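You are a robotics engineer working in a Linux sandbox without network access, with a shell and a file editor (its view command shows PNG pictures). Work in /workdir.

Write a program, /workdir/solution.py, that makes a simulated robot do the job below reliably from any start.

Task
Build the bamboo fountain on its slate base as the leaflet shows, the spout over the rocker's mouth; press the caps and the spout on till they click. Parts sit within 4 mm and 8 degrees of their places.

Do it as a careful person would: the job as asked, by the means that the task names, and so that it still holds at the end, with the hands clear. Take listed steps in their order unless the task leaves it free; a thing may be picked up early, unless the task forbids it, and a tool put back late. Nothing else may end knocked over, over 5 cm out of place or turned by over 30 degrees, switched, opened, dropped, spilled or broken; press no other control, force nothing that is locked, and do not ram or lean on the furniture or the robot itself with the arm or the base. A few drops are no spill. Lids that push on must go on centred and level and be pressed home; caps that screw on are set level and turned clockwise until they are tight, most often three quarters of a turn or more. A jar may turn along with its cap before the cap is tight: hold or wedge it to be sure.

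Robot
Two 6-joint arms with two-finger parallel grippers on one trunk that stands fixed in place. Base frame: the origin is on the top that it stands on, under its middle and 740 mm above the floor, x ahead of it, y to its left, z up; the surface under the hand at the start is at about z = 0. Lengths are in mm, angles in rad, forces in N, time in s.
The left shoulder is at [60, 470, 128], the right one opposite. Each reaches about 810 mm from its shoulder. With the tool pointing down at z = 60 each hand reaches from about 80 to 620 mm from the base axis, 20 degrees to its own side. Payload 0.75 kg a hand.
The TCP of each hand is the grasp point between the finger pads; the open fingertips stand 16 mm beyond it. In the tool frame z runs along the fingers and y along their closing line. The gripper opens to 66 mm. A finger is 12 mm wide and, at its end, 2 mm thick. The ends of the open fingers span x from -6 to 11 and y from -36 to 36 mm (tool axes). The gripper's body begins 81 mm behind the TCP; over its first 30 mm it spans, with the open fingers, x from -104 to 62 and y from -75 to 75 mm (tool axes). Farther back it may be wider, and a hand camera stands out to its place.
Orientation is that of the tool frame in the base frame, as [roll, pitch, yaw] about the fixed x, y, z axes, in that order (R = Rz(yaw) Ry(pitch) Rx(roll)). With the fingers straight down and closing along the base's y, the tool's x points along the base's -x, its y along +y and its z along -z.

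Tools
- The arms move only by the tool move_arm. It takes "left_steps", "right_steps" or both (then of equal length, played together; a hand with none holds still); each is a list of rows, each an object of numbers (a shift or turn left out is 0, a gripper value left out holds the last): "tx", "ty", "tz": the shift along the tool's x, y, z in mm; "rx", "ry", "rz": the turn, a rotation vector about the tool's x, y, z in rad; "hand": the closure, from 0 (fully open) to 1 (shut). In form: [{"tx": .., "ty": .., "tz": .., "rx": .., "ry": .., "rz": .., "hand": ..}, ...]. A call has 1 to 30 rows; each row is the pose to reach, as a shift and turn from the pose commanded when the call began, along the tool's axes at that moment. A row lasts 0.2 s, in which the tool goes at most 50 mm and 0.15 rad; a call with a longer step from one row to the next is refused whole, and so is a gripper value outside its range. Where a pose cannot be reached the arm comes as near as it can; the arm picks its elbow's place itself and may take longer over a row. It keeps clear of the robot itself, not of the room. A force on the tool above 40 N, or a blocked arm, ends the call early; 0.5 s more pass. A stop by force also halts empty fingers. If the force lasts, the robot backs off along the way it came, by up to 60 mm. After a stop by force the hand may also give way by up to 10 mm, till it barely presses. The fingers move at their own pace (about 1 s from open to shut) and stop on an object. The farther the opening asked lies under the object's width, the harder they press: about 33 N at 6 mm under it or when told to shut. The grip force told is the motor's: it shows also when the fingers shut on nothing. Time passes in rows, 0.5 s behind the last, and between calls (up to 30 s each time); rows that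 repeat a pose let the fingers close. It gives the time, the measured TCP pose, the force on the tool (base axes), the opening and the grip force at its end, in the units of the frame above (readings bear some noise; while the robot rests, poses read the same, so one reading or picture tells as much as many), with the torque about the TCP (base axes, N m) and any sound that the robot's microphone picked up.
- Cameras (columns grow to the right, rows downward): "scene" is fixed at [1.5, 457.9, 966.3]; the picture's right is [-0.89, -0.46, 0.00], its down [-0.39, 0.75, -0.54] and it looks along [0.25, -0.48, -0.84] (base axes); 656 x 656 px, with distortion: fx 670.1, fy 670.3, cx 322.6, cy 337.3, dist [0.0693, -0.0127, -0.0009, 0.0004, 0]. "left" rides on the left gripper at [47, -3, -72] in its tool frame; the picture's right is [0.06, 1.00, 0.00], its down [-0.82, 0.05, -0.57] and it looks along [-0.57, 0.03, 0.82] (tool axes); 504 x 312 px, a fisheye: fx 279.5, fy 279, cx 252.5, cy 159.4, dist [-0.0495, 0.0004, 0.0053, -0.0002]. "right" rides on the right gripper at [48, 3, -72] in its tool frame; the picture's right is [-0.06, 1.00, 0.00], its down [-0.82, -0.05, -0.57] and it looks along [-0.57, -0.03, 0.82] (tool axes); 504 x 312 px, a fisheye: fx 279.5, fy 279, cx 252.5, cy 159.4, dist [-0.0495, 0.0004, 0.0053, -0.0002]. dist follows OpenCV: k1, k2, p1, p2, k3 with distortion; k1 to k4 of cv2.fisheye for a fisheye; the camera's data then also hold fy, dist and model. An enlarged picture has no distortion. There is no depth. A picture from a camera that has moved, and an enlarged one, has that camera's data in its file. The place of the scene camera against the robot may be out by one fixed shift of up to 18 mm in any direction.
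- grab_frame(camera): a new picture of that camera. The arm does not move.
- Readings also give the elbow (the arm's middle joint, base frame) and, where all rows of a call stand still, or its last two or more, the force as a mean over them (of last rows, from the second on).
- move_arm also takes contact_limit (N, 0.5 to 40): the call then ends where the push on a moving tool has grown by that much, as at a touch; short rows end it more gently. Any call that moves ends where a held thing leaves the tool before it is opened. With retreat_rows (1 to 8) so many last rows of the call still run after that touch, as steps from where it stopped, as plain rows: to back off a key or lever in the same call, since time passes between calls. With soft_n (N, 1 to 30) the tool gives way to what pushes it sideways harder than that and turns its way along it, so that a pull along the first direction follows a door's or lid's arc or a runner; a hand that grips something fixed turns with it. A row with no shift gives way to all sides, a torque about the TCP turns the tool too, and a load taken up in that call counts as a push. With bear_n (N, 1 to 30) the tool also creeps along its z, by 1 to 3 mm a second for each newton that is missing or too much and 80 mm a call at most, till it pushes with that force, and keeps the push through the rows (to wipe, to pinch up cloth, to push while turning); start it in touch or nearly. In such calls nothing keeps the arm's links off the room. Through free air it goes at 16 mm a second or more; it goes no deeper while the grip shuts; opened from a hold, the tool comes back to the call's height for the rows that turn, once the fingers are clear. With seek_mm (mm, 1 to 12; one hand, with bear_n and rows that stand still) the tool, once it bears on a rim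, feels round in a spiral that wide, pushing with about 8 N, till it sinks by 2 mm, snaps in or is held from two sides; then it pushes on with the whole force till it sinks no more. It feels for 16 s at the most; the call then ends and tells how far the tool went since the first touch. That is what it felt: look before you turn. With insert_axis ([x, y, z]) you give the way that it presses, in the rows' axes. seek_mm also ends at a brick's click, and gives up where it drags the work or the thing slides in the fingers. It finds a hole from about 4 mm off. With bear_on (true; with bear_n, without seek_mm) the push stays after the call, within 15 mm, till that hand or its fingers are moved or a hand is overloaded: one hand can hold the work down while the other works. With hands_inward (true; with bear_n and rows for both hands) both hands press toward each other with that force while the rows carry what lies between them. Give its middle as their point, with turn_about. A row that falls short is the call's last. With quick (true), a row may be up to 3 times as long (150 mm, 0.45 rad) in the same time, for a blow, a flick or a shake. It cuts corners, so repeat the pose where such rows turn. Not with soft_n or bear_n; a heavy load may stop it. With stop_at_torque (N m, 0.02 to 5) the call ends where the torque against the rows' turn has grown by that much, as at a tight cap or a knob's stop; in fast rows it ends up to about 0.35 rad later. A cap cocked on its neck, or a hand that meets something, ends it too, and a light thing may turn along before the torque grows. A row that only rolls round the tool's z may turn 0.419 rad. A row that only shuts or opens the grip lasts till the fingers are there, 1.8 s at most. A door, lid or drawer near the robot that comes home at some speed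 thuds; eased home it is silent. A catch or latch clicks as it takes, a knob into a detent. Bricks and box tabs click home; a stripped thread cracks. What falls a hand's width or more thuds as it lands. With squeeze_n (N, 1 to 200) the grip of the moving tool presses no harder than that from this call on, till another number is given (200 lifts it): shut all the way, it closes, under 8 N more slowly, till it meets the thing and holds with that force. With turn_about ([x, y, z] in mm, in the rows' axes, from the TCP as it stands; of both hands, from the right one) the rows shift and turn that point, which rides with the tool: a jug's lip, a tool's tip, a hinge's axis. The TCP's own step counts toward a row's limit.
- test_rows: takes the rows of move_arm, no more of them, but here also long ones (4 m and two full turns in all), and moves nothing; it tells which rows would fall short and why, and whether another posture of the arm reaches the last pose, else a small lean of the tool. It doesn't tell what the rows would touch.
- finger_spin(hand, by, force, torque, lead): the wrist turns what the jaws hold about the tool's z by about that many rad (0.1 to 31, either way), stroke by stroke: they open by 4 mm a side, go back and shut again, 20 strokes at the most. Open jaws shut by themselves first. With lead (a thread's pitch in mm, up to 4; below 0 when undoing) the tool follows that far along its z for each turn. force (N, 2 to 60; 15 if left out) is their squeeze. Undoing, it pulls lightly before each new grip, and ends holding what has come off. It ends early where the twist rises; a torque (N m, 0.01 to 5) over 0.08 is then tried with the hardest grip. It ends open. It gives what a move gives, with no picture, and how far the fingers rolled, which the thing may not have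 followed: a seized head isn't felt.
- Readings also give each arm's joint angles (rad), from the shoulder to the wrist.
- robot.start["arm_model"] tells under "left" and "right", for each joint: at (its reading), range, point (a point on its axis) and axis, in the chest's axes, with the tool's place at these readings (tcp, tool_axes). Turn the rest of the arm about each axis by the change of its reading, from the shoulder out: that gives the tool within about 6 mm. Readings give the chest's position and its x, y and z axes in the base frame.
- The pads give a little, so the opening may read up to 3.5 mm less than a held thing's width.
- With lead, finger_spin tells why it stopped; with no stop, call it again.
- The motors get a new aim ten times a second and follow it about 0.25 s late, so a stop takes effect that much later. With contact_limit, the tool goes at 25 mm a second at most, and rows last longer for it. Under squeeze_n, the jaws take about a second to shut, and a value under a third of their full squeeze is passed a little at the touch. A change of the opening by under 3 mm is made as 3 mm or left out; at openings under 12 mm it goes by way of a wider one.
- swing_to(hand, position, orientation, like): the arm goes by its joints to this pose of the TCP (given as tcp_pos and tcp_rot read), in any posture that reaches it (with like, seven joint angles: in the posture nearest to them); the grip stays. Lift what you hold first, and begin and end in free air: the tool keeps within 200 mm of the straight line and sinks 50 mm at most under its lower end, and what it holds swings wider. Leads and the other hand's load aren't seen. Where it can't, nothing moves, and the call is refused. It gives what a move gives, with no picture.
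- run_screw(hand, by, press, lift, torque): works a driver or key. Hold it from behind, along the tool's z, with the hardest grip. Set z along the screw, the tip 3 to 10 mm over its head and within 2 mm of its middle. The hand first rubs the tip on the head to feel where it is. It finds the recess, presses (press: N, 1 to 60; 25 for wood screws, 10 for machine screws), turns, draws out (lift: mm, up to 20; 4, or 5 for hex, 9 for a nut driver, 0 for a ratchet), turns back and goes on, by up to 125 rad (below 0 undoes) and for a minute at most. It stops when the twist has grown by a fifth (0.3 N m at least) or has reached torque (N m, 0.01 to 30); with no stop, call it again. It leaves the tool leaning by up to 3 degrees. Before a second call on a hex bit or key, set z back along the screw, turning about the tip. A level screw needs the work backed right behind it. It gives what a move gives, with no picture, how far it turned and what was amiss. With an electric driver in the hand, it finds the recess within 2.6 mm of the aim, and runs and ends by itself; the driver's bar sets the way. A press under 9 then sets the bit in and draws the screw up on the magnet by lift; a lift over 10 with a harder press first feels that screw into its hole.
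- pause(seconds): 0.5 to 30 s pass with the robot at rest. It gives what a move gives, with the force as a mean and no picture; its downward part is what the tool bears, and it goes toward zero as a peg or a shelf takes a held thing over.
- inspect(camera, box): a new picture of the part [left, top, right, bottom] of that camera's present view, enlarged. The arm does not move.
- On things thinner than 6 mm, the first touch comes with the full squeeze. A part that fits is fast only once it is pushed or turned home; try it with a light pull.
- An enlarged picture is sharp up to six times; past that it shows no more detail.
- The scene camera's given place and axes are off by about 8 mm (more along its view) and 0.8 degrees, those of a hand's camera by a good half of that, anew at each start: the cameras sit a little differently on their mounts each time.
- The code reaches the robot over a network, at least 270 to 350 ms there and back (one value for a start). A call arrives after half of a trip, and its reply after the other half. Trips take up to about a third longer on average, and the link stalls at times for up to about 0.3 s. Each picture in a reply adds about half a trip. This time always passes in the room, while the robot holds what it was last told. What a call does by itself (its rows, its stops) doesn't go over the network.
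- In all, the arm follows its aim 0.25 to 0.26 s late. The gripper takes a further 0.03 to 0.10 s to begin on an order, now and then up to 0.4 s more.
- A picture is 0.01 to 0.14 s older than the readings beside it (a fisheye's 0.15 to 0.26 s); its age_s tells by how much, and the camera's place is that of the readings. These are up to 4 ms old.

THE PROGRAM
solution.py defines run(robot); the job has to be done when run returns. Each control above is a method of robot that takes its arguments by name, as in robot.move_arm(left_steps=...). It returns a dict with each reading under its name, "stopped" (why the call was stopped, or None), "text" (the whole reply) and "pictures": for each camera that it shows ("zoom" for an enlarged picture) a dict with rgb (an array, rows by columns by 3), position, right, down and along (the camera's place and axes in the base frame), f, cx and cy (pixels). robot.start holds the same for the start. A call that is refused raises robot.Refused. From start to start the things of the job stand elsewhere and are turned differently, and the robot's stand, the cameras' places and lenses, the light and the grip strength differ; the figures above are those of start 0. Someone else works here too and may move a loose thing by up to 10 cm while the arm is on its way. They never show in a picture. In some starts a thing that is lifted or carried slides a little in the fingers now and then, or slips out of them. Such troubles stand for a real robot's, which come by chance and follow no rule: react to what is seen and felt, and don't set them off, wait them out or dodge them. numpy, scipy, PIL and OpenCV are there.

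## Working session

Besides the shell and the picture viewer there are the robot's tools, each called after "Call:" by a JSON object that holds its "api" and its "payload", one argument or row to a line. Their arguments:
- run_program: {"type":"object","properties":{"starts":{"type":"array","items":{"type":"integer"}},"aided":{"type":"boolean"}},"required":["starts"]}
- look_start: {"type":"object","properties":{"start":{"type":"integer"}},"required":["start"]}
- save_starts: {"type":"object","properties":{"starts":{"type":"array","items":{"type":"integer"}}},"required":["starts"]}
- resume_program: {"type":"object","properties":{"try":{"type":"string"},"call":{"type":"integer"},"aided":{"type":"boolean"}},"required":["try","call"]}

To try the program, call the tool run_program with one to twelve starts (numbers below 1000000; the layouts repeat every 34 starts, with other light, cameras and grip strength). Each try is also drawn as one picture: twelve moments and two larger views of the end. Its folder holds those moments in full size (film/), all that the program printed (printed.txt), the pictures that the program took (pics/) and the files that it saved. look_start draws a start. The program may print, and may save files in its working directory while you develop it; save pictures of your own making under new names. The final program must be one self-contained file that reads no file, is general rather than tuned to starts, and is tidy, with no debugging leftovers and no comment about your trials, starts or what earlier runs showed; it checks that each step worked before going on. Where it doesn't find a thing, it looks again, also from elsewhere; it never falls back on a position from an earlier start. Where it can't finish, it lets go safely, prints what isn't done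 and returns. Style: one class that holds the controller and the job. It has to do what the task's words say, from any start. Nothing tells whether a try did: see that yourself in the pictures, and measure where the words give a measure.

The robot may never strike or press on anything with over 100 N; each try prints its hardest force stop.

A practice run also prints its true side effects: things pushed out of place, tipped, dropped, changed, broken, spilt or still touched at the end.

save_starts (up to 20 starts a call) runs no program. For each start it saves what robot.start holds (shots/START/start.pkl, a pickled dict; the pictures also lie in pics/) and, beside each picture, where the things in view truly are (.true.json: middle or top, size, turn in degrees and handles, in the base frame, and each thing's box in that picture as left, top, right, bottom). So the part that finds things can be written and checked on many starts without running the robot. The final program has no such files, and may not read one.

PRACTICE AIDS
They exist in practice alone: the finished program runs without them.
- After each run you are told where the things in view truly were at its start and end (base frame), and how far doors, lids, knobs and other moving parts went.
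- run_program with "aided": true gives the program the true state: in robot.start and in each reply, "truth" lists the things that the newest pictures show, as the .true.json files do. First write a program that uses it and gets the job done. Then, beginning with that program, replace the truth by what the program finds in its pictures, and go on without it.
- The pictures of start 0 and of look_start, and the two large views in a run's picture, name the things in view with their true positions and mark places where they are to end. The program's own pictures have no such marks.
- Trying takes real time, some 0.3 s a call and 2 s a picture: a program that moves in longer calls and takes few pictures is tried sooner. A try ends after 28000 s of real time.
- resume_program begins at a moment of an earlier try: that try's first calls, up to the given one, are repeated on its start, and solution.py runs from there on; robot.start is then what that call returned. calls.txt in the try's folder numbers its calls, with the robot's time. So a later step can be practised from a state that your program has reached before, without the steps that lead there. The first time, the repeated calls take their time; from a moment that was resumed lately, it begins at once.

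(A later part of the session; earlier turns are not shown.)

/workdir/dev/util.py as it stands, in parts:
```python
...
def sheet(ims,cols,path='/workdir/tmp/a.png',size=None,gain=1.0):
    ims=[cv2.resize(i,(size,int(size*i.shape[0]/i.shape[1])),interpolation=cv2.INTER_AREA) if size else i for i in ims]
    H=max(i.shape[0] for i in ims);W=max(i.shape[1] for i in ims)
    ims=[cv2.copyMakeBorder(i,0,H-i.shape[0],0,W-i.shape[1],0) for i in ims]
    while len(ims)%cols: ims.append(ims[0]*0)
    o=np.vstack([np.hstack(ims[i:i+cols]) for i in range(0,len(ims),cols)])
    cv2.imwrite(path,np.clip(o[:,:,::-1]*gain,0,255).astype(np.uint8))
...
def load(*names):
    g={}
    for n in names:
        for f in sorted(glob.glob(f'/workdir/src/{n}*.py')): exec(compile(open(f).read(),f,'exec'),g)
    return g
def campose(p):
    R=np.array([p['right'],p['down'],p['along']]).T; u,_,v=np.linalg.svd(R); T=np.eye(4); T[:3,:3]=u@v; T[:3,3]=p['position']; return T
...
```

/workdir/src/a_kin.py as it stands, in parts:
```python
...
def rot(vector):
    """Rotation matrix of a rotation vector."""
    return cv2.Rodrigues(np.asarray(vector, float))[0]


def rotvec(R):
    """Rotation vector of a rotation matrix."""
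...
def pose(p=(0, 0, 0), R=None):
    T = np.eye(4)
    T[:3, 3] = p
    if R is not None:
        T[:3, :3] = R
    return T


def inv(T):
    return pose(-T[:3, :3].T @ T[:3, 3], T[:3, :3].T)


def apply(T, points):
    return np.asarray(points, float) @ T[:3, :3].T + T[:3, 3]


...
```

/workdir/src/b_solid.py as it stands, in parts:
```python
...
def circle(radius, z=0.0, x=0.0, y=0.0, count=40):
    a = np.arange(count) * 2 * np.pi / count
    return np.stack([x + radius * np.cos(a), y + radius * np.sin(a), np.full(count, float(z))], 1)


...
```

```bash
cd /workdir && cat dev/util.py dev/kin.py dev/dims.py dev/col.py; cat shots/0/pics/*scene*.true.json | head -100
```

```text
import cv2, numpy as np, pickle, glob, sys
def sheet(ims,cols,path='/workdir/tmp/a.png',size=None,gain=1.0):
    ims=[cv2.resize(i,(size,int(size*i.shape[0]/i.shape[1])),interpolation=cv2.INTER_AREA) if size else i for i in ims]
    H=max(i.shape[0] for i in ims);W=max(i.shape[1] for i in ims)
    ims=[cv2.copyMakeBorder(i,0,H-i.shape[0],0,W-i.shape[1],0) for i in ims]
    while len(ims)%cols: ims.append(ims[0]*0)
    o=np.vstack([np.hstack(ims[i:i+cols]) for i in range(0,len(ims),cols)])
    cv2.imwrite(path,np.clip(o[:,:,::-1]*gain,0,255).astype(np.uint8))
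np.set_printoptions(precision=3,suppress=True,linewidth=170)
def load(*names):
    g={}
    for n in names:
        for f in sorted(glob.glob(f'/workdir/src/{n}*.py')): exec(compile(open(f).read(),f,'exec'),g)
    return g
def campose(p):
    R=np.array([p['right'],p['down'],p['along']]).T; u,_,v=np.linalg.svd(R); T=np.eye(4); T[:3,:3]=u@v; T[:3,3]=p['position']; return T
def overlay(rgb,lines,s=1):
    im=cv2.resize(rgb,None,fx=s,fy=s,interpolation=cv2.INTER_CUBIC)
    for l in lines:
        for i,p in enumerate(l.pixels):
            ok=hasattr(l,'strength') and ((abs(l.offset[i])<max(1.2,.6*l.zoom[i]))*l.strength[i]).max()>.1
            u=((p+.5)*s).astype(int); im[u[1]:u[1]+1,u[0]:u[0]+1]=(0,255,255) if ok else (255,0,0)
    return im
def dim_rows(g,view,C,T,form,forms,line,things=(),h=.15):
    """jacobian of normal displacement wrt shape params, pose twist in the camera frame"""
    from scipy.spatial import cKDTree
    M=g['inv'](C)@T; local=g['apply'](M,line.at); px=g['project'](view,local)
    key=lambda f,i:np.hstack([f.at[i],8*(f.n1[i]+f.n2[i])])
    J=[]
    for f in forms:
        if not hasattr(f,'tree'): f.tree=cKDTree(key(f,slice(None)))
        j=f.tree.query(key(form,line.index))[1]
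        d=f.at[j]-line.at; al=f.along[j]; d-=al*(d*al).sum(1)[:,None]; d[np.linalg.norm(d,axis=1)>5*h]=0
        J.append(((g['project'](view,g['apply'](M,line.at+d))-px)*line.normal).sum(1)/h)
    depth=local[:,2:]
    push=np.hstack([line.normal,-(line.normal*local[:,:2]).sum(1)[:,None]/depth])*view.f/depth
    return np.array(J).T,np.hstack([push,np.cross(local,push)]),px
from util import *
globals().update(load('a_'))
from scipy.optimize import least_squares
res=pickle.load(open('../tmp/views.pkl','rb'))
SG={'left':np.array([-1,1,1,-1,1,-1.]),'right':np.ones(6)}
SH={'left':np.array([60,470,128.]),'right':np.array([60,-470,128.])}
def rpy(r): return rot(r[2]*Z)@rot(r[1]*Y)@rot(r[0]*X)
def grav(sh,q):
    T,e,w,ax=chain(sh,q); t=np.zeros(6)
    piv=[sh,sh,e,w,w,w]
    for m,p,n in ((.8,sh+(e-sh)*.7,2),(.75,e+(w-e)*.6,3),(.85,w+70*T[:3,2]-8*T[:3,0],6)):
        for j in range(n): t[j]+=ax[j]@np.cross(p-piv[j],-9.81e-3*m*Z)
    return t
for r in res:
    h=r['h']; r['q']=np.delete(r['r'][h+'_joint angles'],2)*SG[h]; r['T']=pose(r['r'][h+'_tcp_pos'],rpy(r['r'][h+'_tcp_rot'])); r['g']=grav(SH[h],r['q'])
    r['tau']=jacobian(SH[h],r['q']).T@np.r_[np.array(r['r'][h+'_mean force'])*1e-3,r['r'][h+'_moment']]
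if __name__=='__main__':
  for s in (0,5,15):
    for h in SG:
        L=[r for r in res if r['s']==s and r['h']==h and r['match']>.75]
        d=np.array([untwist(inv(forward(SH[h],r['q']))@r['T']) for r in L]); 
        M=inv(L[0]['T'])@L[0]['read']
        print('==',s,h,len(L),'fk-read',d.mean(0),d.std(0),M[:3,3])
        E=np.array([r['cmd']-r['q'] for r in L if r['k']==0]); tau=np.array([r['tau'] for r in L if r['k']==0]);G=np.array([r['g'] for r in L if r['k']==0])
        print('cmd-read min',E.min(0),'max',E.max(0))
        if s==0 and h=='left':
            for j in range(6):
                A=np.c_[tau[:,j],G[:,j],np.ones(len(G))]; c=np.linalg.lstsq(A,E[:,j],rcond=None)[0]; print(j,c*1e3,(A@c-E[:,j]).std()*1e3)
        for mode in (0,1,2,3):
            sig=np.r_[[.05]*6,[5]*3,[.015]*3,[.02 if mode>0 else 1e-6]*6,[.01 if mode>1 else 1e-6]*12,[5 if mode>2 else 1e-5]*3,[.02 if mode>2 else 1e-6]*2]
            def err(x): return np.array([untwist(inv(r['C'])@pose(SH[h])@twist(np.r_[x[30:35],0])@forward(np.zeros(3),r['q']+x[:6]+x[12:18]*r['g']+x[18:24]*np.tanh(r['g']/.05)+x[24:30]*np.tanh(-r['tau']/[1,1,.5,.1,.1,.05]))@M@twist(x[6:12])) for r in L])
            W=[np.linalg.cholesky(np.linalg.inv(r['cov']+np.diag([.4**2]*3+[.001**2]*3))).T for r in L]
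            o=least_squares(lambda x:np.r_[np.hstack([w@e for w,e in zip(W,err(x*sig))]),x],np.zeros(len(sig)),max_nfev=8); x=o.x*sig
            e=err(x); print(mode,'%.0f'%o.cost,e.std(0)*[1,1,1,57,57,57])
            if mode==3: print('  off',x[:6],'mount',x[6:12],'\n  flex',x[12:18],'back',x[18:24],'dir',x[24:30],'base',x[30:])
from kin import *
from fitbase import mk,P0
globals().update(load('a_','b_','d_'))
BASE=mk(dict(P0,H=22,cu=40,cv=62,cr=6.3,pu=5,pl=18.9,pw=10.9,bu=-78,br=18.8,su=102.4,sr=20.8,ru=-66,rr=5))
def cal(s,h):
    L=[r for r in res if r['s']==s and r['h']==h and r['match']>.75]; M=inv(L[0]['T'])@L[0]['read']
    sig=np.r_[[.05]*6,[5]*3,[.015]*3,[.01]*6,[5]*3,[.02]*2]
    cam=lambda x,q: pose(SH[h])@twist(np.r_[x[18:23],0])@forward(np.zeros(3),q+x[:6]+x[12:18]*grav(SH[h],q))@M@twist(x[6:12])
    W=[np.linalg.cholesky(np.linalg.inv(r['cov']+np.diag([.4**2]*3+[.001**2]*3))).T for r in L]
    x=least_squares(lambda x:np.r_[np.hstack([w@untwist(inv(r['C'])@cam(x*sig,r['q'])) for w,r in zip(W,L)]),x],np.zeros(len(sig)),max_nfev=6).x*sig
    return lambda q: cam(x,q)
import os
if not os.path.exists('../tmp/pv.pkl'):
    V=[]
    for s in (0,5):
        c={h:cal(s,h) for h in SG}
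        for l in pickle.load(open(f'../runs/007_start{s}/log.pkl','rb'))['log']:
            if l['kind']=='view': V.append((s,l['t'],l['pic'],c[l['h']](np.delete(l['r'][l['h']+'_joint angles'],2)*SG[l['h']]),l['h']))
    for s in (0,5,15):
        D=pickle.load(open(f'../runs/004_start{s}/log.pkl','rb')); B=pose([*D['b'][:2],0],rot(-np.pi/2*Z))
        L=[l for l in D['log'] if l['kind']=='scene']; p=[l for l in L if l['t']['name']=='slate base'][0]['pic']; v=make_view(p,campose(p))
        f=fit([(v,BASE,())],lambda x:[(v.camera@twist(x),B)],spread_of([15]*3,[.02]*3),(40,30,20,12,8,4,2,2)); print(s,f.x,f.lines[0].match)
        V+=[(s,l['t'],l['pic'],f.poses[0][0],'scene') for l in L]
    pickle.dump(V,open('../tmp/pv.pkl','wb'))
V=pickle.load(open('../tmp/pv.pkl','rb'))
RY=rot(np.pi/2*Y); RX=rot(np.pi/2*X)
def cane(L): return (lambda p: shape([lathe((p.rb,0),(p.r,p.cb),(p.r,L-p.ct),(p.rt,L)),lathe((p.rr,p.z0),(p.rr,p.z1))],spacing=1),dict(rb=4,r=5.5,cb=3,ct=3,rt=4,rr=8.5,z0=39,z1=42))
def post(p):
    body=lathe((p.r,p.zs),(p.r,103-p.ct),(p.rt,103))
    prong=cut(cut(body,-X,p.w*X),[-1,0,p.sl/10],[p.w,0,p.zf])
    return shape([np.vstack([oblong(p.tl-2*p.tc,p.tw-2*p.tc,0),oblong(p.tl,p.tw,p.th),oblong(p.tl,p.tw,p.z0+1)]),lathe((p.r,p.z0),(p.r,p.zs)),prong,prong*[-1,1,1]],spacing=1)
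def rocker(p):
    tube=cut(lathe((p.r,-p.a),(p.r,p.b))@RY.T,[-1,0,p.sl/10],[-p.m,0,0])+[0,0,p.dz]
    return shape([tube,lathe((p.ar,-p.al),(p.ar,p.al))@RX.T,lathe((p.cr,-p.cl),(p.cr,p.cl))@RX.T],spacing=1)
def spout(p):
    return shape([lathe((p.r,0),(p.r,p.h),(p.rt,p.H)),lathe((p.nr,0),(p.nr,p.nl))@rot((np.pi/2+p.na/50)*X).T+[0,0,p.nz],lathe((p.rr,p.z0),(p.rr,p.z0+2))],spacing=1)
M={'short cane':cane(66),'longest cane':cane(120),
 'forked post':(post,dict(r=13.5,zs=84,ct=3,rt=12,w=3.5,sl=6,zf=95,tl=17.4,tw=9.4,tc=1.5,th=3,z0=15)),
 'bamboo column':(lambda p:shape([lathe((p.r,0),(p.r,p.h)),lathe((p.rr,p.z0-1),(p.rr,p.z0+1)),lathe((p.rr,p.z1-1),(p.rr,p.z1+1))],[(circle(p.c,p.h),Z)],spacing=1),dict(r=14,h=100,rr=15,z0=20,z1=80,c=8)),
 'corded collar':(lambda p:shape([lathe((p.r,0),(p.r,p.h))],[(circle(p.c,p.h),Z)],spacing=1),dict(r=17,h=13,c=8)),
 'post cap':(lambda p:shape([lathe((p.r,0),(p.r,p.h),(p.rt,p.H))],spacing=1),dict(r=18,h=18,rt=15,H=21)),
 'catch bowl':(lambda p:shape([lathe((p.r0,0),(p.r1,2),(p.r1,p.z1)),lathe((p.r1,p.z1),(p.r,p.z2),(p.r,p.H))],[(circle(p.c,p.H),Z)],spacing=1),dict(r0=16.5,r1=18,z1=10,r=28,z2=18,H=30,c=24)),
 'knocking stone':(lambda p:shape([lathe((p.r0,0),(p.r1,2),(p.r2,12),(p.r3,20),(p.r4,27),(p.r5,32),(p.r6,36))],spacing=1),dict(r0=18.5,r1=20,r2=20,r3=19,r4=16,r5=12,r6=5)),
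 'fence rail':(lambda p:shape([block((-p.l,p.l),(-p.w,p.w),(0,p.h))],[(circle(p.c,p.h,x),Z) for x in (-39,-13,13,39)],spacing=1),dict(l=54,w=12,h=12,c=7)),
 'bamboo rocker':(rocker,dict(r=14,a=80,b=105,sl=14,m=62,dz=0,ar=3,al=47,cr=6,cl=20)),
 'bamboo spout':(spout,dict(r=14,h=41,rt=11,H=43,nr=6,nl=55,na=14,nz=27,rr=15,z0=36))}
def starts(t):
    c=np.array(t['centre']); Rz=rot(np.radians(t['yaw'])*Z); n=t['name']
    if n=='bamboo rocker': return [pose(c,Rz)@pose([-12.5,0,0])]
    if t['tilt']==90:
        return [pose([*c[:2],14],Rz@rot(k*np.pi/2*Z)@RY@rot(j*np.pi/2*Z))@pose([0,0,-51.5] if n=='forked post' else [0,19.5,-21.5]) for k in range(4) for j in ((1,) if n=='forked post' else (0,2))]
    return [pose([*c[:2],t['foot_top_z'][0]],Rz)]
ims=[]
for n in (sys.argv[1:] or M):
    make,P=M[n]; P=dict(P); G={}
    for s,t,pic,C,h in V:
        if t['name']==n: G.setdefault((s,tuple(t['centre'])),[t,[],None])[1].append(make_view(pic,C))
    for it in range(7):
        form=make(Bag(**P)); forms=[make(Bag(**{**P,k:P[k]+.15})) for k in P]; H=np.eye(len(P))*2.; b=np.zeros(len(P)); ms=[]
        for g in G.values():
            t,vs,T=g
            def run(T,reach): return fit([(v,form,()) for v in vs],lambda x:[(v.camera@pose(x[6+3*i:9+3*i]),T@twist(x[:6])) for i,v in enumerate(vs)],spread_of([2]*3,[.1]*3,[2,2,.7]*len(vs)),reach)
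            f=max((run(T0,(8,4,2,1.5)) for T0 in starts(t)),key=lambda f:sum(l.match for l in f.lines)); ms+=[l.match for l in f.lines]
            if it==6 and t['tilt']==90 or it==6 and n=='bamboo rocker': print('  ',t['yaw'],f.poses[0][1][:3].T.ravel())
            for v,l,(C,T) in zip(vs,f.lines,f.poses):
                if l.match<.4: continue
                J,Jp,_=dim_rows(globals(),v,C,T,form,forms,l); w=l.weight[:,None]; Jp=Jp[:,:2]
                J=J-Jp@np.linalg.solve(Jp.T@(w*Jp)+np.eye(2),Jp.T@(w*J)); H+=J.T@(w*J); b+=J.T@(l.weight*l.gap)
            if it==6 and n in('bamboo rocker','bamboo spout'): ims.append(overlay(vs[0].rgb,f.lines[:1])[130:530,130:530] if n=='bamboo spout' else overlay(vs[0].rgb,f.lines[:1])[100:560,100:560])
        for k,e in zip(P,np.linalg.solve(H,b)): P[k]+=e
    print(n,len(ms),'%.2f'%np.median(ms),{k:round(float(v),2) for k,v in P.items()})
if ims: sheet(ims,3,gain=1.2)
from kin import *
import json,collections
S=collections.defaultdict(list)
def feat(c): l=np.log(np.asarray(c,float)+6); return np.stack([l[...,0]-l[...,1],l[...,2]-l[...,1],l[...,1]],-1)
for s in range(20):
    p=pickle.load(open(f'../shots/{s}/start.pkl','rb'))['pictures']['scene']; im=cv2.blur(p['rgb'],(2,2)); C=inv(campose(p))
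    pr=lambda P: np.clip(cv2.projectPoints(np.array(P,float),rotvec(C),C[:3,3],np.array([[p['f'],0,p['cx']],[0,p['fy'],p['cy']],[0,0,1]]),np.array(p['dist']))[0].reshape(-1,2).astype(int),0,655)
    u=pr([[x,y,0] for x in range(50,550,20) for y in range(-450,450,20)]); F=feat(im[u[:,1],u[:,0]]); F=F[(F[:,0]<-.1)&(F[:,1]<0)]; t0=np.median(F,0); S['abs table'].append(t0); S['table']+=list(F-t0)
    for t in json.load(open(f'../shots/{s}/pics/000_scene.true.json'))['things']:
        a,b,c,d=t['box']; F=feat(im[b:d,a:c]).reshape(-1,3)-t0; F=F[np.hypot(F[:,0],F[:,1])>.14]
        if len(F)>8: S[t['name']].append(np.median(F,0))
for k,v in S.items(): v=np.array(v); print('%-16s'%k,np.percentile(v,15,0),np.median(v,0),np.percentile(v,85,0))
for s in (0,5,15):
    for h in SG:
        T=[]
        for r in res:
            if r['s']==s and r['h']==h and not r['k']: F=feat(r['pic']['rgb'][:200:4,::4]).reshape(-1,3); T.append(np.median(F[(F[:,0]<-.1)&(F[:,1]<0)],0))
        print(s,h,np.median(T,0),np.std(T,0))
{"time_s": 0.0, "things": [{"name": "catch bowl", "centre": [314.0, -642.0, 15.0], "size": [56.0, 56.0, 30.0], "yaw": 52.0, "tilt": 0, "foot_top_z": [0.0, 30.0], "box": [411, 130, 438, 156]}, {"name": "knocking stone", "centre": [656.0, -410.0, 18.0], "size": [40.0, 38.0, 36.0], "yaw": 152.0, "tilt": 0, "foot_top_z": [0.0, 36.0], "box": [220, 150, 241, 174]}, {"name": "forked post", "centre": [509.0, 248.0, 14.0], "size": [28.0, 28.0, 103.0], "yaw": 151.0, "tilt": 90, "foot_top_z": [0.0, 28.0], "box": [54, 430, 125, 477]}, {"name": "forked post", "centre": [395.0, 312.0, 14.0], "size": [28.0, 28.0, 103.0], "yaw": -121.0, "tilt": 90, "foot_top_z": [0.0, 28.0], "box": [107, 488, 151, 556]}, {"name": "bamboo rocker", "centre": [470.0, -446.0, 15.0], "size": [185.0, 94.0, 29.0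], "yaw": -91.0, "tilt": 0, "foot_top_z": [0.0, 29.0], "box": [292, 147, 345, 215]}, {"name": "bamboo column", "centre": [279.0, -469.0, 50.0], "size": [30.0, 29.0, 100.0], "yaw": -143.0, "tilt": 0, "foot_top_z": [0.0, 100.0], "box": [399, 164, 421, 214]}, {"name": "corded collar", "centre": [226.0, -233.0, 7.0], "size": [35.0, 33.0, 13.0], "yaw": 105.0, "tilt": 0, "foot_top_z": [0.0, 13.0], "box": [374, 290, 393, 310]}, {"name": "short cane", "centre": [155.0, 319.0, 33.0], "size": [17.0, 17.0, 66.0], "yaw": 85.0, "tilt": 0, "foot_top_z": [0.0, 66.0], "box": [261, 590, 273, 610]}, {"name": "medium cane", "centre": [285.0, 193.0, 48.0], "size": [17.0, 17.0, 84.0], "yaw": -90.0, "tilt": 0, "foot_top_z": [6.0, 90.0], "box": [225, 460, 239, 485]}, {"name": "long cane", "centre": [285.0, 147.0, 57.0], "size": [17.0, 17.0, 102.0], "yaw": -90.0, "tilt": 0, "foot_top_z": [6.0, 108.0], "box": [240, 428, 254, 460]}, {"name": "longest cane", "centre": [285.0, 239.0, 66.0], "size": [17.0, 17.0, 120.0], "yaw": -90.0, "tilt": 0, "foot_top_z": [6.0, 126.0], "box": [204, 478, 222, 512]}, {"name": "fence rail", "centre": [127.0, 92.0, 6.0], "size": [108.0, 24.0, 12.0], "yaw": 42.0, "tilt": 0, "foot_top_z": [0.0, 12.0], "box": [322, 455, 393, 491]}, {"name": "post cap", "centre": [362.0, -422.0, 11.0], "size": [36.0, 36.0, 21.0], "yaw": 83.0, "tilt": 0, "foot_top_z": [0.0, 21.0], "box": [351, 197, 369, 217]}, {"name": "post cap", "centre": [143.0, -229.0, 11.0], "size": [36.0, 36.0, 21.0], "yaw": 39.0, "tilt": 0, "foot_top_z": [0.0, 21.0], "box": [415, 305, 436, 328]}, {"name": "bamboo spout", "centre": [138.0, -108.0, 12.0], "size": [30.0, 69.0, 43.0], "yaw": 146.0, "tilt": 90, "foot_top_z": [-9.0, 32.0], "box": [380, 347, 416, 388]}, {"name": "slate base", "centre": [357.0, -120.0, 80.0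], "size": [280.0, 174.0, 159.0], "yaw": -90.0, "tilt": 0, "foot_top_z": [0.0, 159.0], "box": [213, 245, 368, 401]}]}
```

View /workdir/start0/pics/000_scene.png

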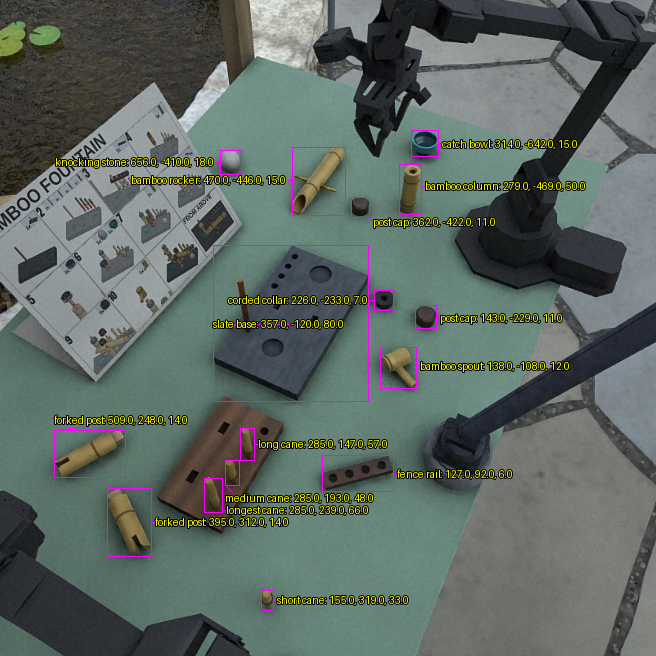

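```bash
cd /workdir/dev && sed -i "s/        a,b,c,d=t\['box'\]/        if 'box' not in t: continue\n        a,b,c,d=t['box']/" col.py && OMP_NUM_THREADS=1 python col.py; python - <<'E'
from util import *
ims=[pickle.load(open(f'../shots/{s}/start.pkl','rb'))['pictures']['scene']['rgb'] for s in range(20)]
sheet(ims,5,size=380)
E
```

```text
abs table        [-0.198 -0.219  4.904] [-0.158 -0.174  4.99 ] [-0.129 -0.127  5.087]
table            [-0.01  -0.012 -0.156] [0. 0. 0.] [0.011 0.011 0.082]
catch bowl       [-0.401  0.171 -0.543] [-0.308  0.185 -0.455] [-0.266  0.197 -0.41 ]
knocking stone   [0.177 0.091 0.098] [0.186 0.101 0.171] [0.193 0.107 0.218]
forked post      [ 0.305 -0.355 -0.284] [ 0.332 -0.316 -0.173] [ 0.349 -0.263 -0.128]
bamboo rocker    [ 0.305 -0.37  -0.088] [ 0.327 -0.346 -0.033] [ 0.332 -0.305 -0.02 ]
bamboo column    [ 0.293 -0.403 -0.303] [ 0.315 -0.371 -0.164] [ 0.325 -0.338 -0.072]
corded collar    [ 0.167  0.125 -0.972] [ 0.174  0.139 -0.929] [ 0.183  0.148 -0.849]
short cane       [ 0.226 -0.33  -0.363] [ 0.256 -0.294 -0.294] [ 0.291 -0.248 -0.183]
medium cane      [ 0.376 -0.394 -0.66 ] [ 0.39  -0.339 -0.546] [ 0.423 -0.293 -0.438]
long cane        [ 0.382 -0.363 -0.6  ] [ 0.399 -0.318 -0.505] [ 0.412 -0.289 -0.444]
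longest cane     [ 0.294 -0.375 -0.658] [ 0.347 -0.293 -0.312] [ 0.413 -0.249 -0.225]
fence rail       [ 0.302 -0.136 -1.12 ] [ 0.359 -0.094 -0.956] [ 0.405  0.029 -0.745]
post cap         [ 0.312 -0.027 -0.872] [ 0.336  0.013 -0.784] [ 0.359  0.035 -0.678]
bamboo spout     [ 0.292 -0.346 -0.33 ] [ 0.317 -0.312 -0.206] [ 0.339 -0.276 -0.132]
slate base       [ 0.115  0.158 -0.681] [ 0.129  0.183 -0.545] [ 0.162  0.196 -0.495]
bamboo holder    [ 0.41  -0.094 -0.645] [ 0.413 -0.089 -0.64 ] [ 0.415 -0.084 -0.635]
0 left [-0.202 -0.093  4.758] [0.001 0.002 0.055]
0 right [-0.209 -0.111  4.836] [0.002 0.002 0.051]
5 left [-0.154 -0.172  5.027] [0.002 0.007 0.068]
5 right [-0.182 -0.156  5.121] [0.002 0.001 0.048]
15 left [-0.219 -0.168  5.034] [0.004 0.005 0.052]
15 right [-0.251 -0.124  4.973] [0.003 0.003 0.037]
```

View /workdir/tmp/a.png

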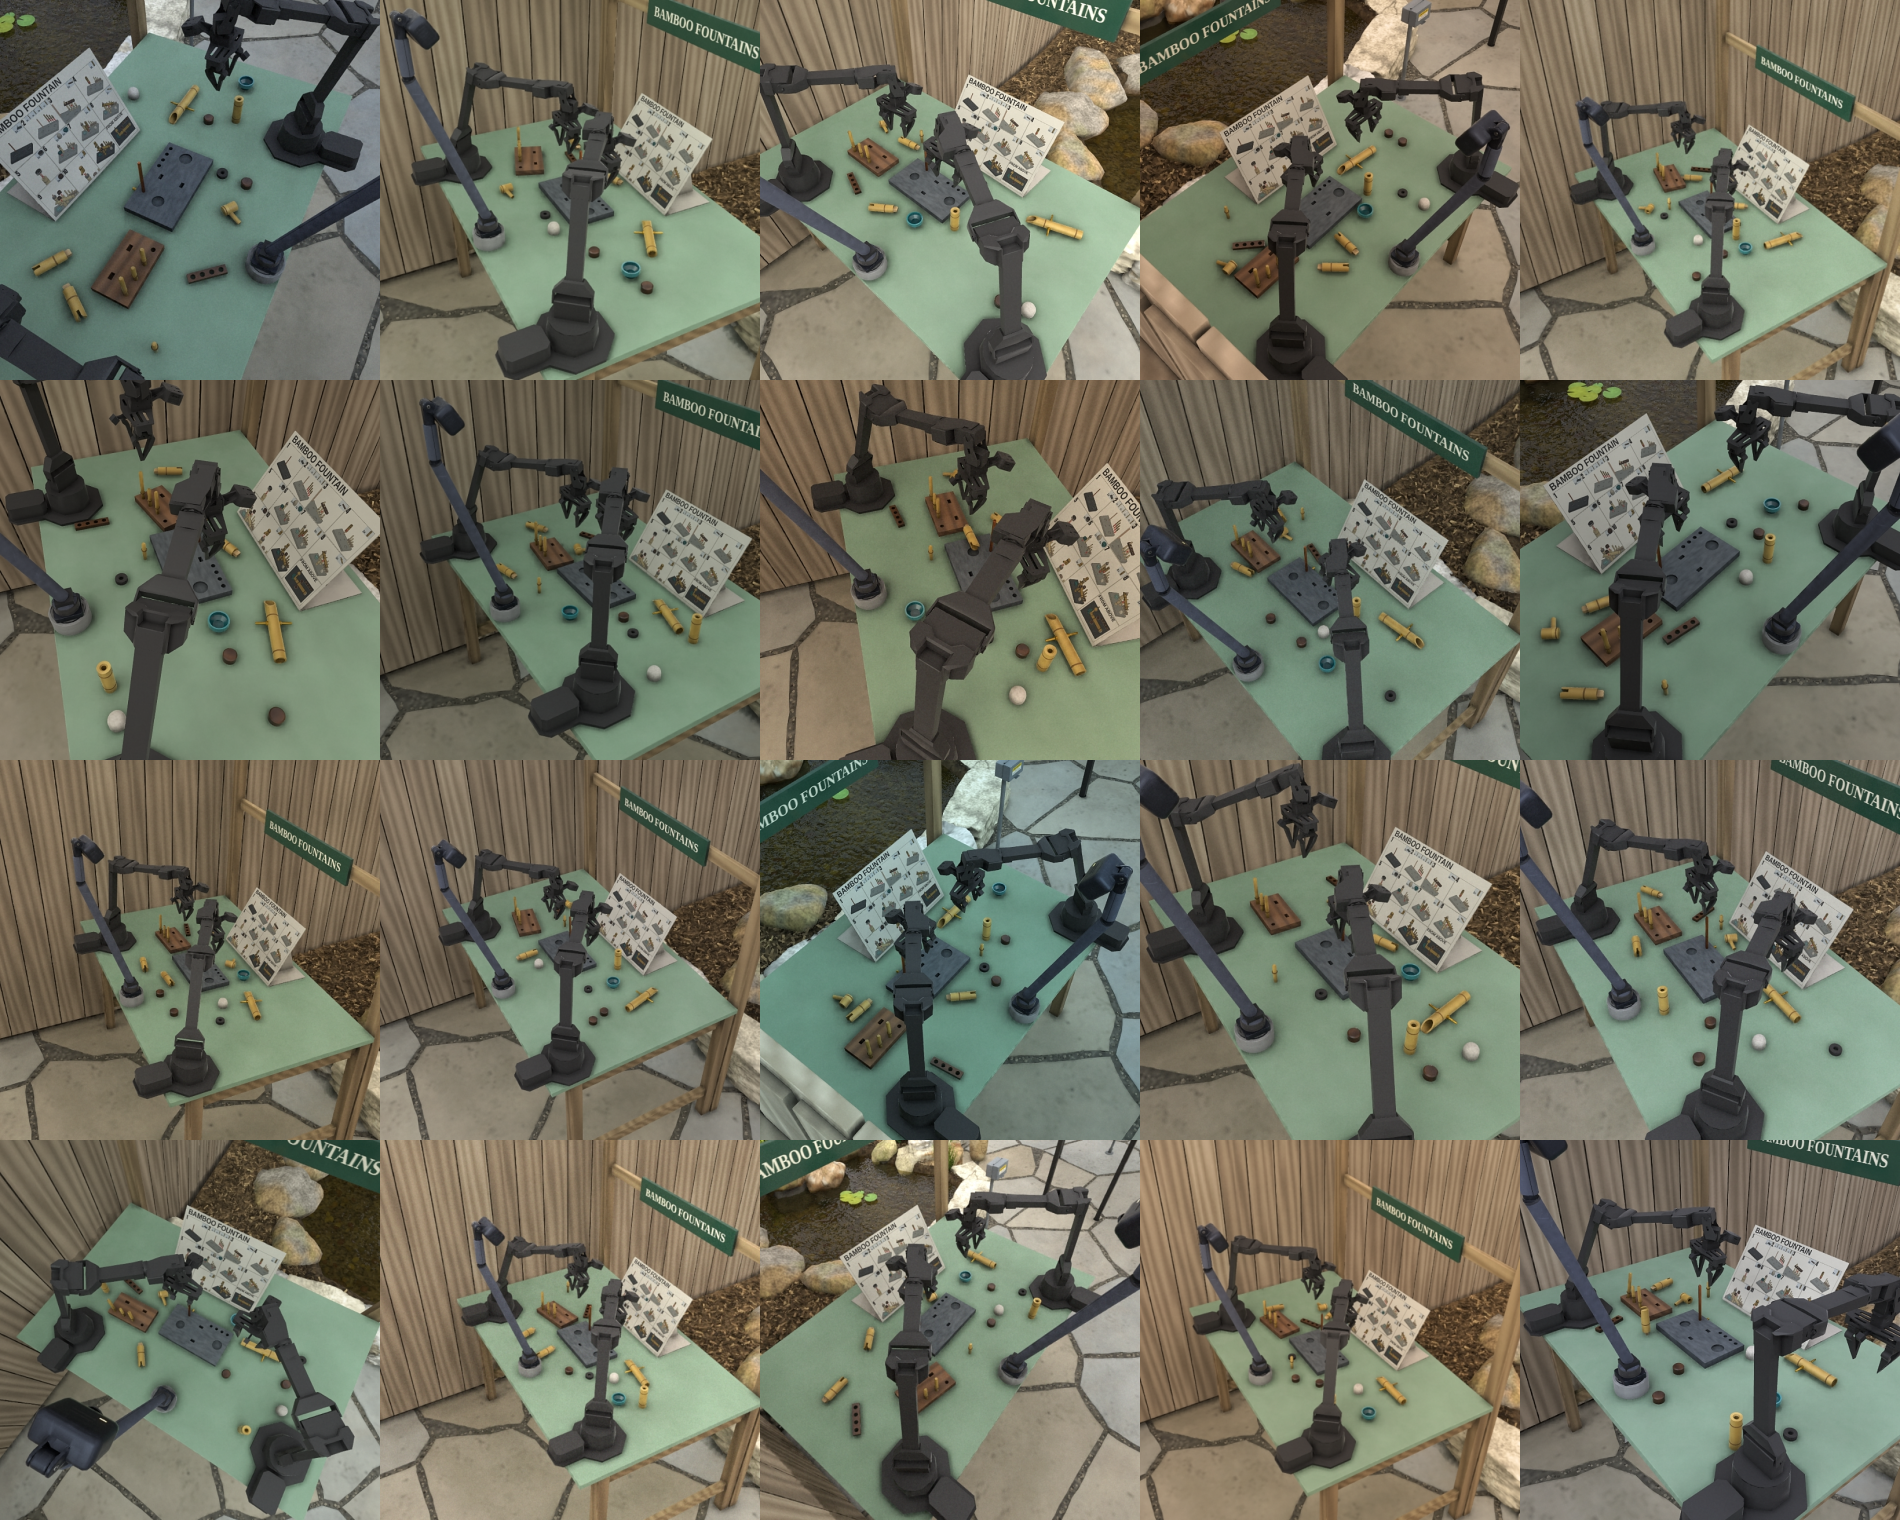

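```bash
cd /workdir/dev && OMP_NUM_THREADS=1 python - <<'E'
from kin import *
import json
for s in range(20):
    th={}
    for f in glob.glob(f'../shots/{s}/pics/*.true.json'):
        for t in json.load(open(f))['things']: th[(t['name'],tuple(t['centre']))]=t
    for t in th.values():
        n=t['name']; z=t['foot_top_z'][0]
        usual = (t['tilt']==0 and z==0 and n not in('forked post','bamboo spout','bamboo holder')) or ('cane' in n and z==6 and t['tilt']==0) or (n=='forked post' and t['tilt']==90 and z==0) or (n=='bamboo spout' and t['tilt']==90 and z==-9)
        if not usual: print(s,n,t['centre'],t['yaw'],t['tilt'],t['foot_top_z'])
L=[r for r in res if r['k']==0]
E=np.array([r['cmd']-r['q'] for r in L]); tau=np.array([r['tau'] for r in L]);G=np.array([r['g'] for r in L])
ok=abs(E).max(1)<.06
for j in range(6):
    A=np.c_[tau[ok,j],G[ok,j],np.ones(ok.sum())]; c=np.linalg.lstsq(A,E[ok,j],rcond=None)[0]; print(j,c*1e3,(A@c-E[ok,j]).std()*1e3,tau[ok,j].std())
ims=[]
for s in (2,3,9,13,15,17):
    p=pickle.load(open(f'../shots/{s}/start.pkl','rb'))['pictures']['scene']; C=inv(campose(p))
    b=[t for f in glob.glob(f'../shots/{s}/pics/*.true.json') for t in json.load(open(f))['things'] if t['name']=='slate base'][0]['centre']
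    pr=lambda P: cv2.projectPoints(np.array(P,float),rotvec(C),C[:3,3],np.array([[p['f'],0,p['cx']],[0,p['fy'],p['cy']],[0,0,1]]),np.array(p['dist']))[0].reshape(-1,2).astype(np.int32)
    o=np.array([b[0]-7,b[1],0]); im=p['rgb'].copy()
    cv2.polylines(im,[pr(o+[[230,110,0],[230,-260,0],[350,-260,230],[350,110,230]])],True,(255,0,0))
    for z in range(0,1000,100): cv2.circle(im,tuple(map(int,pr([[-20,0,z]])[0])),2,(255,255,0),-1)
    ims.append(im)
sheet(ims,3)
E
```

```text
1 bamboo holder [309.0, 404.0, 11.0] -110.0 0 [0.0, 22.0]
4 forked post [425.0, 308.0, 14.0] 52.0 90 [-6.0, 33.0]
6 bamboo holder [310.0, 238.0, 11.0] -96.0 0 [0.0, 22.0]
7 forked post [360.0, 114.0, 36.0] 1.0 90 [16.0, 56.0]
15 forked post [273.0, 482.0, 52.0] -130.0 0 [0.0, 103.0]
19 forked post [177.0, 212.0, 52.0] -100.0 0 [0.0, 103.0]
19 longest cane [241.0, 433.0, 66.0] -84.0 10 [5.0, 127.0]
0 [-1.737  0.     0.893] 5.5555239476971146 0.5308977358939764
1 [  2.859  -0.128 -17.22 ] 10.250956058635968 0.818975924674557
2 [-2.819 -2.045  0.895] 7.691571886581729 2.646365918844181
3 [ -0.523 -24.572   0.042] 3.1125112828634545 0.2173766730906549
4 [  0.213 -16.052  -0.702] 4.500377257240406 1.8904348444946577
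5 [-51.774  71.264   0.788] 4.175887890619607 0.0985033982040562
```

View /workdir/tmp/a.png

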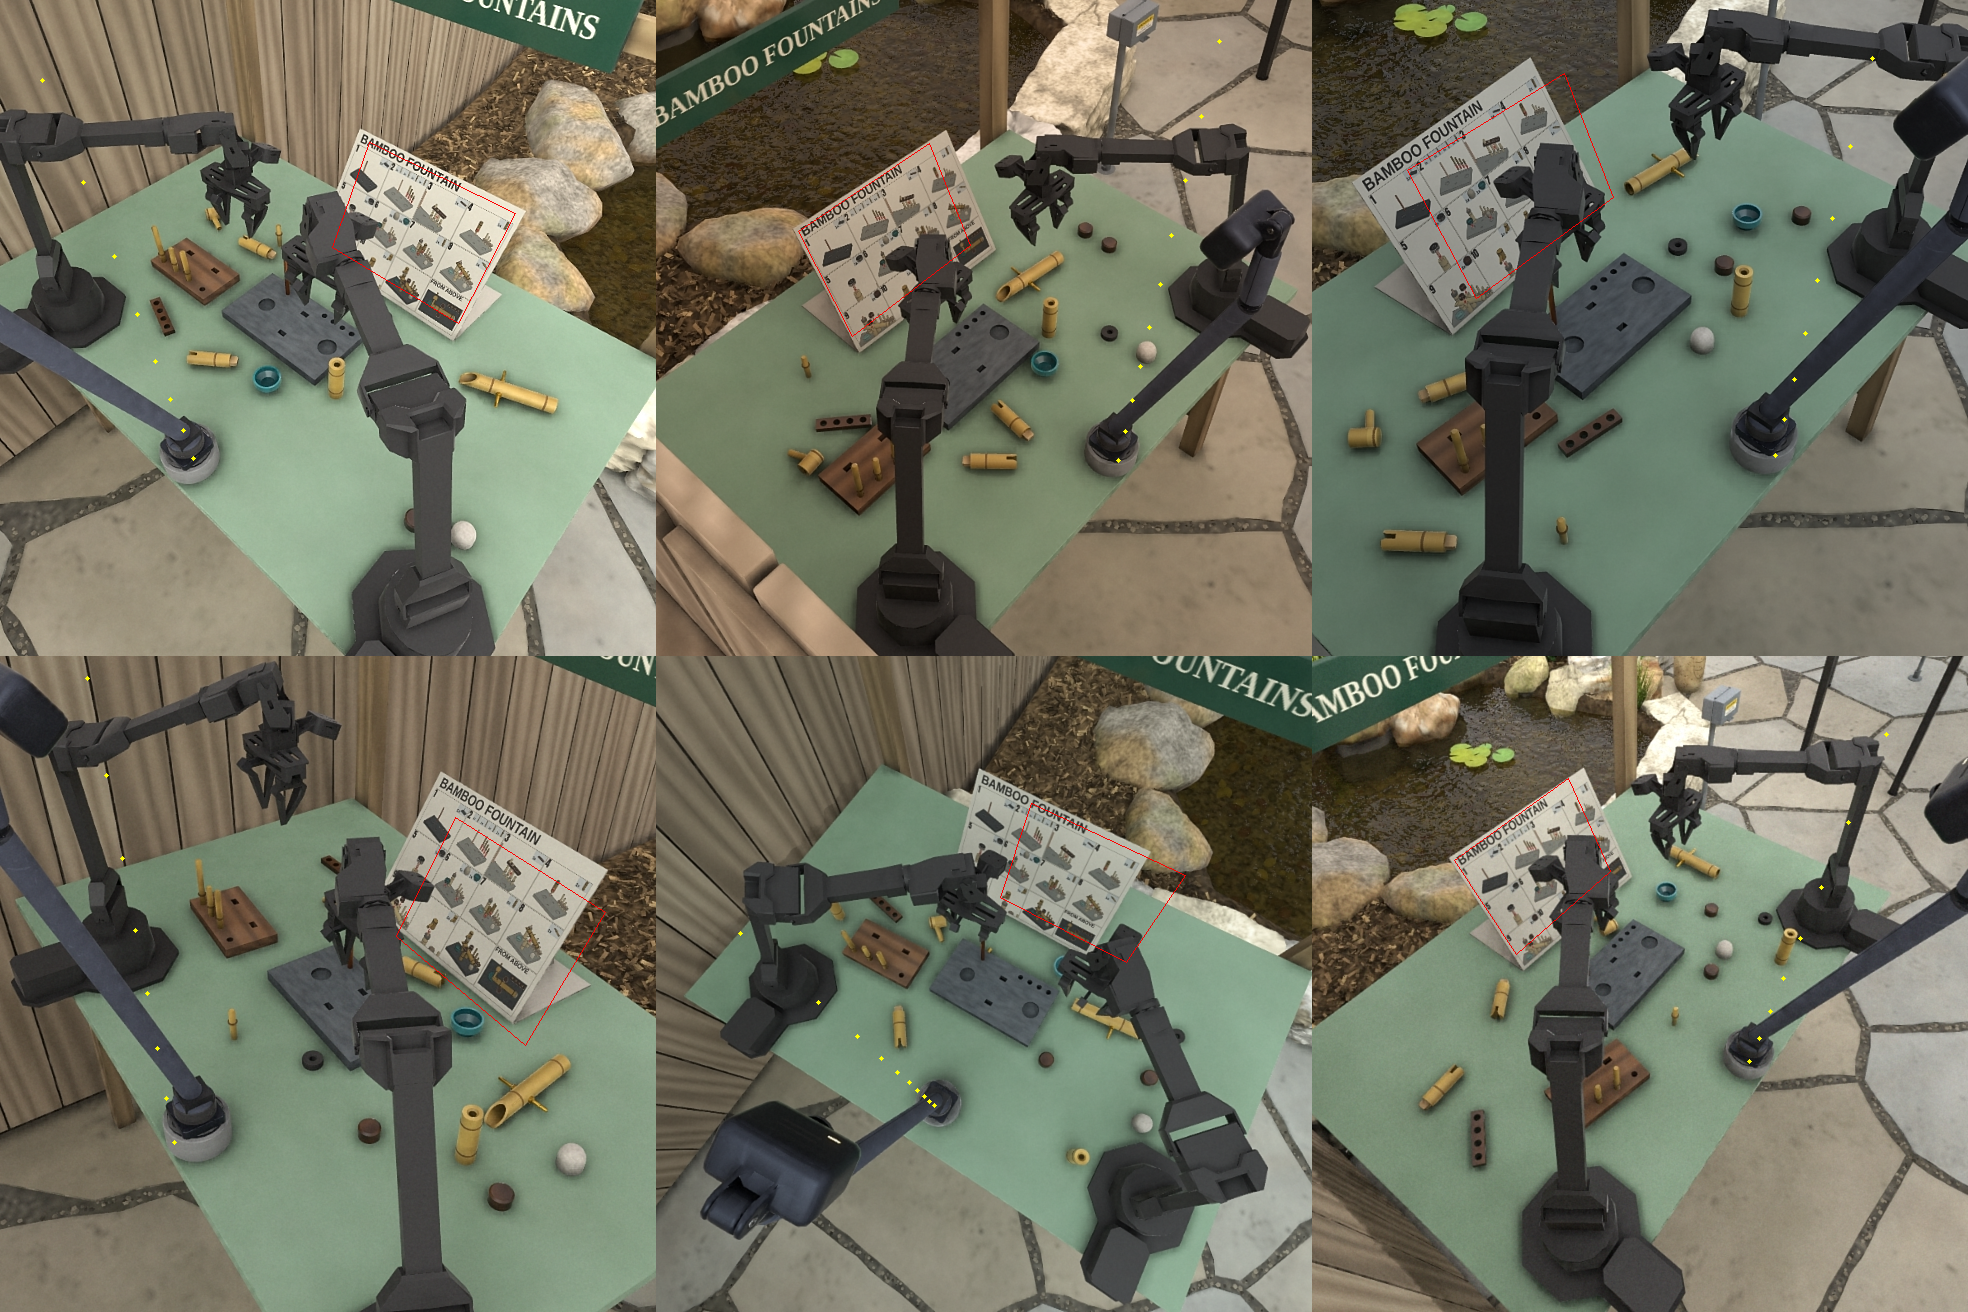

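```bash
cd /workdir/dev && OMP_NUM_THREADS=1 python - <<'E'
from kin import *
P={s:pickle.load(open(f'../shots/{s}/start.pkl','rb')) for s in range(20)}
def pr(s,Q):
    p=P[s]['pictures']['scene']; C=inv(campose(p))
    return cv2.projectPoints(np.array(Q,float),rotvec(C),C[:3,3],np.array([[p['f'],0,p['cx']],[0,p['fy'],p['cy']],[0,0,1]]),np.array(p['dist']))[0].reshape(-1,2)
O={2:{(1,1):(359,129),(-1,1):(524,208),(-1,0):(456,339),(-1,2):(502,292)},9:{(1,1):(41,181),(-1,1):(220,58),(1,0):(140,335),(1,2):(60,282)},13:{(1,1):(442,112),(-1,1):(608,212),(-1,0):(522,365),(-1,2):(591,329)},3:{(1,1):(137,224),(-1,1):(290,130),(1,0):(205,352),(-1,0):(341,252),(1,2):(142,306)}}
def f(x):
    r=[]
    for i,(s,o) in enumerate(O.items()):
        T=pose([*x[4+3*i:6+3*i],0],rot(x[6+3*i]*Z))
        for (a,b),u in o.items(): r+=list(pr(s,[apply(T,[[0,x[1],x[3]][b],a*x[0]/2,x[2]*(b==1)])])[0]-u)
    return r
o=least_squares(f,[380,120,250,120]+[560,0,0]*4); print(o.x,o.fun)
# mast
M={'joint':{3:(596,305),1:(409*656/380-656,72*656/380),6:(413*656/380-656,462*656/380-656),10:(83*656/380,892*656/380-1312)},'head':{3:(590,230),15:(124,514),1:(423*656/380-656,33*656/380),10:(92*656/380,852*656/380-1312)},'foot':{2:(190,440),3:(462,437),9:(455,430),13:(197,450),15:(287,448)}}
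for k,o in M.items():
    r=least_squares(lambda x:np.hstack([pr(s,[x])[0]-u for s,u in o.items()]),[-100,0,300]); print(k,r.x,r.fun)
print(P[0].keys()); print(P[0]['pictures']['left'].keys())
for s in range(20): print(s,P[s]['left_tcp_pos'],P[s]['right_tcp_pos'],P[s]['pictures']['scene']['position'],P[s]['pictures']['scene']['f'],P[s]['chest position'])
print(P[0]['arm_model'])
E
```

```text
[416.555 145.552 268.821 193.141 535.341   6.276  -0.006 570.427 -32.952   0.076 604.438 129.279   0.028 531.214 -46.239  -0.026] [-1.984 -2.805  2.136 -0.836 -1.286  1.84   0.775  0.387  1.131 -0.975 -1.181  2.108 -2.139 -2.063  2.077  1.983  0.079  4.292  1.274 -1.822 -4.058  0.759  2.709 -2.466
  0.564  2.411  1.606 -1.915 -2.565  1.441 -1.846 -1.099  2.125 -1.241]
joint [-168.011   12.094  568.87 ] [  3.4     5.551 -12.11   10.942  22.397  -7.567  -4.686 -11.367]
head [-127.431   -3.038  681.777] [  9.912  -1.273   8.283 -14.583 -19.482  -1.656  -4.735   4.747]
foot [ 2.21  -4.122 56.933] [  9.146  -3.854  -4.108  -0.754   3.319  -4.364 -12.411   7.734  -4.309  -8.853]
dict_keys(['stopped', 'text', 'time_s', 'left_tcp_pos', 'left_tcp_rot', 'left_force', 'left_moment', 'left_opening', 'left_finger_force', 'left_joint angles', 'left_elbow', 'right_tcp_pos', 'right_tcp_rot', 'right_force', 'right_moment', 'right_opening', 'right_finger_force', 'right_joint angles', 'right_elbow', 'chest position', 'chest axes', 'pictures', 'arm_model'])
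dict_keys(['position', 'right', 'down', 'along', 'f', 'cx', 'cy', 'fy', 'dist', 'model', 'age_s', 'rgb'])
0 [394.4, 468.1, 201.9] [285.3, -307.0, 306.3] [  1.5 457.9 966.3] 670.1 [-0.0, -0.0, 127.9]
1 [331.3, 119.9, 213.3] [329.3, -121.7, 213.1] [ -359.5 -1278.6  1054.9] 885.3 [0.1, -0.0, 127.9]
2 [355.0, 220.3, 213.9] [275.8, -80.2, 253.6] [-210.9 -493.1  941.6] 556.6 [0.2, 0.1, 128.0]
3 [337.8, 100.7, 212.8] [359.2, -211.1, 213.9] [-418.4  826.6 1471. ] 885.3 [0.1, -0.1, 127.9]
4 [344.3, 237.0, 259.7] [336.4, -100.3, 213.4] [ -629.1 -1492.7  1513.8] 885.3 [-0.1, 0.1, 128.1]
5 [268.5, 231.7, 317.2] [346.9, -48.7, 211.8] [ 111.3 -629.7  845.4] 656.3 [0.0, -0.0, 128.0]
6 [333.3, 114.8, 213.4] [288.6, -204.7, 313.6] [ -503.3 -1279.3  1084.2] 885.3 [0.1, -0.1, 127.8]
7 [340.8, 86.8, 212.8] [368.6, -194.2, 213.8] [  77.8 -624.8  892.6] 594.3 [-0.1, 0.1, 127.9]
8 [275.8, 222.3, 297.1] [346.0, -57.6, 212.2] [-336.7 -832.8 1521.2] 885.3 [-0.1, 0.1, 128.1]
9 [347.1, 60.6, 212.1] [349.3, -279.5, 249.5] [-329.8  684.7 1161.9] 859.4 [0.0, 0.1, 128.2]
10 [305.3, 180.4, 259.6] [346.8, -49.6, 211.8] [ -449.5 -1641.4  1361.9] 885.3 [0.1, -0.1, 128.1]
11 [324.4, 139.1, 213.3] [316.5, -156.5, 273.1] [ -492.3 -1576.1  1539. ] 885.3 [-0.1, -0.0, 128.0]
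12 [319.4, 148.3, 213.5] [329.9, -120.9, 213.1] [-378.6  882.8 1489.9] 885.3 [0.2, 0.0, 128.0]
13 [310.1, 282.6, 341.0] [287.1, -13.5, 211.8] [-267.1 -806.   994.1] 825.2 [-0.1, -0.0, 128.1]
14 [336.1, 104.8, 212.8] [383.9, -240.8, 214.0] [-251.2 -928.3 1053.3] 766.5 [0.1, -0.1, 128.0]
15 [332.4, 118.1, 213.8] [314.5, -159.3, 213.1] [ -42.9 -133.2 1081.4] 454.8 [-0.1, 0.0, 128.0]
16 [277.5, 80.6, 273.3] [326.2, -131.6, 213.0] [ -639.1 -1524.9  1502.8] 885.3 [0.1, 0.2, 128.0]
17 [339.4, 96.0, 254.2] [384.8, -257.5, 214.0] [-124.4  542.5  978.7] 510.8 [0.0, 0.1, 127.9]
18 [366.1, 200.8, 213.5] [339.0, -93.1, 212.7] [ -599.3 -1577.9  1450.8] 885.3 [0.0, -0.2, 128.2]
19 [339.9, 93.7, 212.3] [394.0, -469.3, 205.5] [-414.2 -896.9  835.7] 751.9 [0.0, -0.0, 128.0]
{'left': {'at': [0.00628, -0.06562, 0.0, 1.73608, -0.00175, 1.49173, 0.00506], 'range': [[-3.05433, 3.05433], [-1.81514, 1.22173], [0.0, 0.0], [0.03491, 3.10669], [-3.05433, 3.05433], [-1.8326, 2.19911], [-3.05433, 3.05433]], 'point': [[60.0, 470.0, -48.0], [60.0, 470.0, 0.0], [60.0, 470.0, 0.0], [99.8, 469.8, 303.3], [298.8, 468.5, 283.4], [398.3, 467.9, 273.4], [396.1, 468.1, 168.7]], 'axis': [[0.0, 0.0, -1.0], [0.0062, 1.0, 0.0], [0.0, 0.0, 0.0], [0.0062, 1.0, 0.0], [-0.995, 0.0062, 0.0996], [0.0064, 1.0, 0.0017], [0.0207, -0.0018, 0.9998]], 'slides': [False, False, False, False, False, False, False], 'tcp': [394.2, 468.3, 73.7], 'tool_axes': [[-0.9998, 0.0004, 0.0199], [0.0005, 1.0, 0.0018], [-0.0199, 0.0018, -0.9998]]}, 'right': {'at': [0.62675, -0.22462, 0.0, 1.55177, -0.00017, 1.83574, 0.62605], 'range': [[-3.05433, 3.05433], [-1.81514, 1.22173], [0.0, 0.0], [0.03491, 3.10669], [-3.05433, 3.05433], [-1.8326, 2.19911], [-3.05433, 3.05433]], 'point': [[60.0, -470.0, -48.0], [60.0, -470.0, 0.0], [60.0, -470.0, 0.0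], [52.9, -475.2, 305.8], [210.1, -361.3, 354.0], [288.7, -304.4, 378.1], [286.9, -305.7, 273.4]], 'axis': [[0.0, 0.0, 1.0], [-0.5865, 0.8099, 0.0], [0.0, 0.0, 0.0], [-0.5865, 0.8099, 0.0], [0.786, 0.5692, 0.2413], [-0.5865, 0.8099, -0.0001], [-0.0171, -0.0125, -0.9998]], 'slides': [False, False, False, False, False, False, False], 'tcp': [285.3, -306.9, 178.4], 'tool_axes': [[-0.9999, 0.0003, 0.0163], [0.0001, 0.9999, -0.0125], [-0.0163, -0.0125, -0.9998]]}}
```

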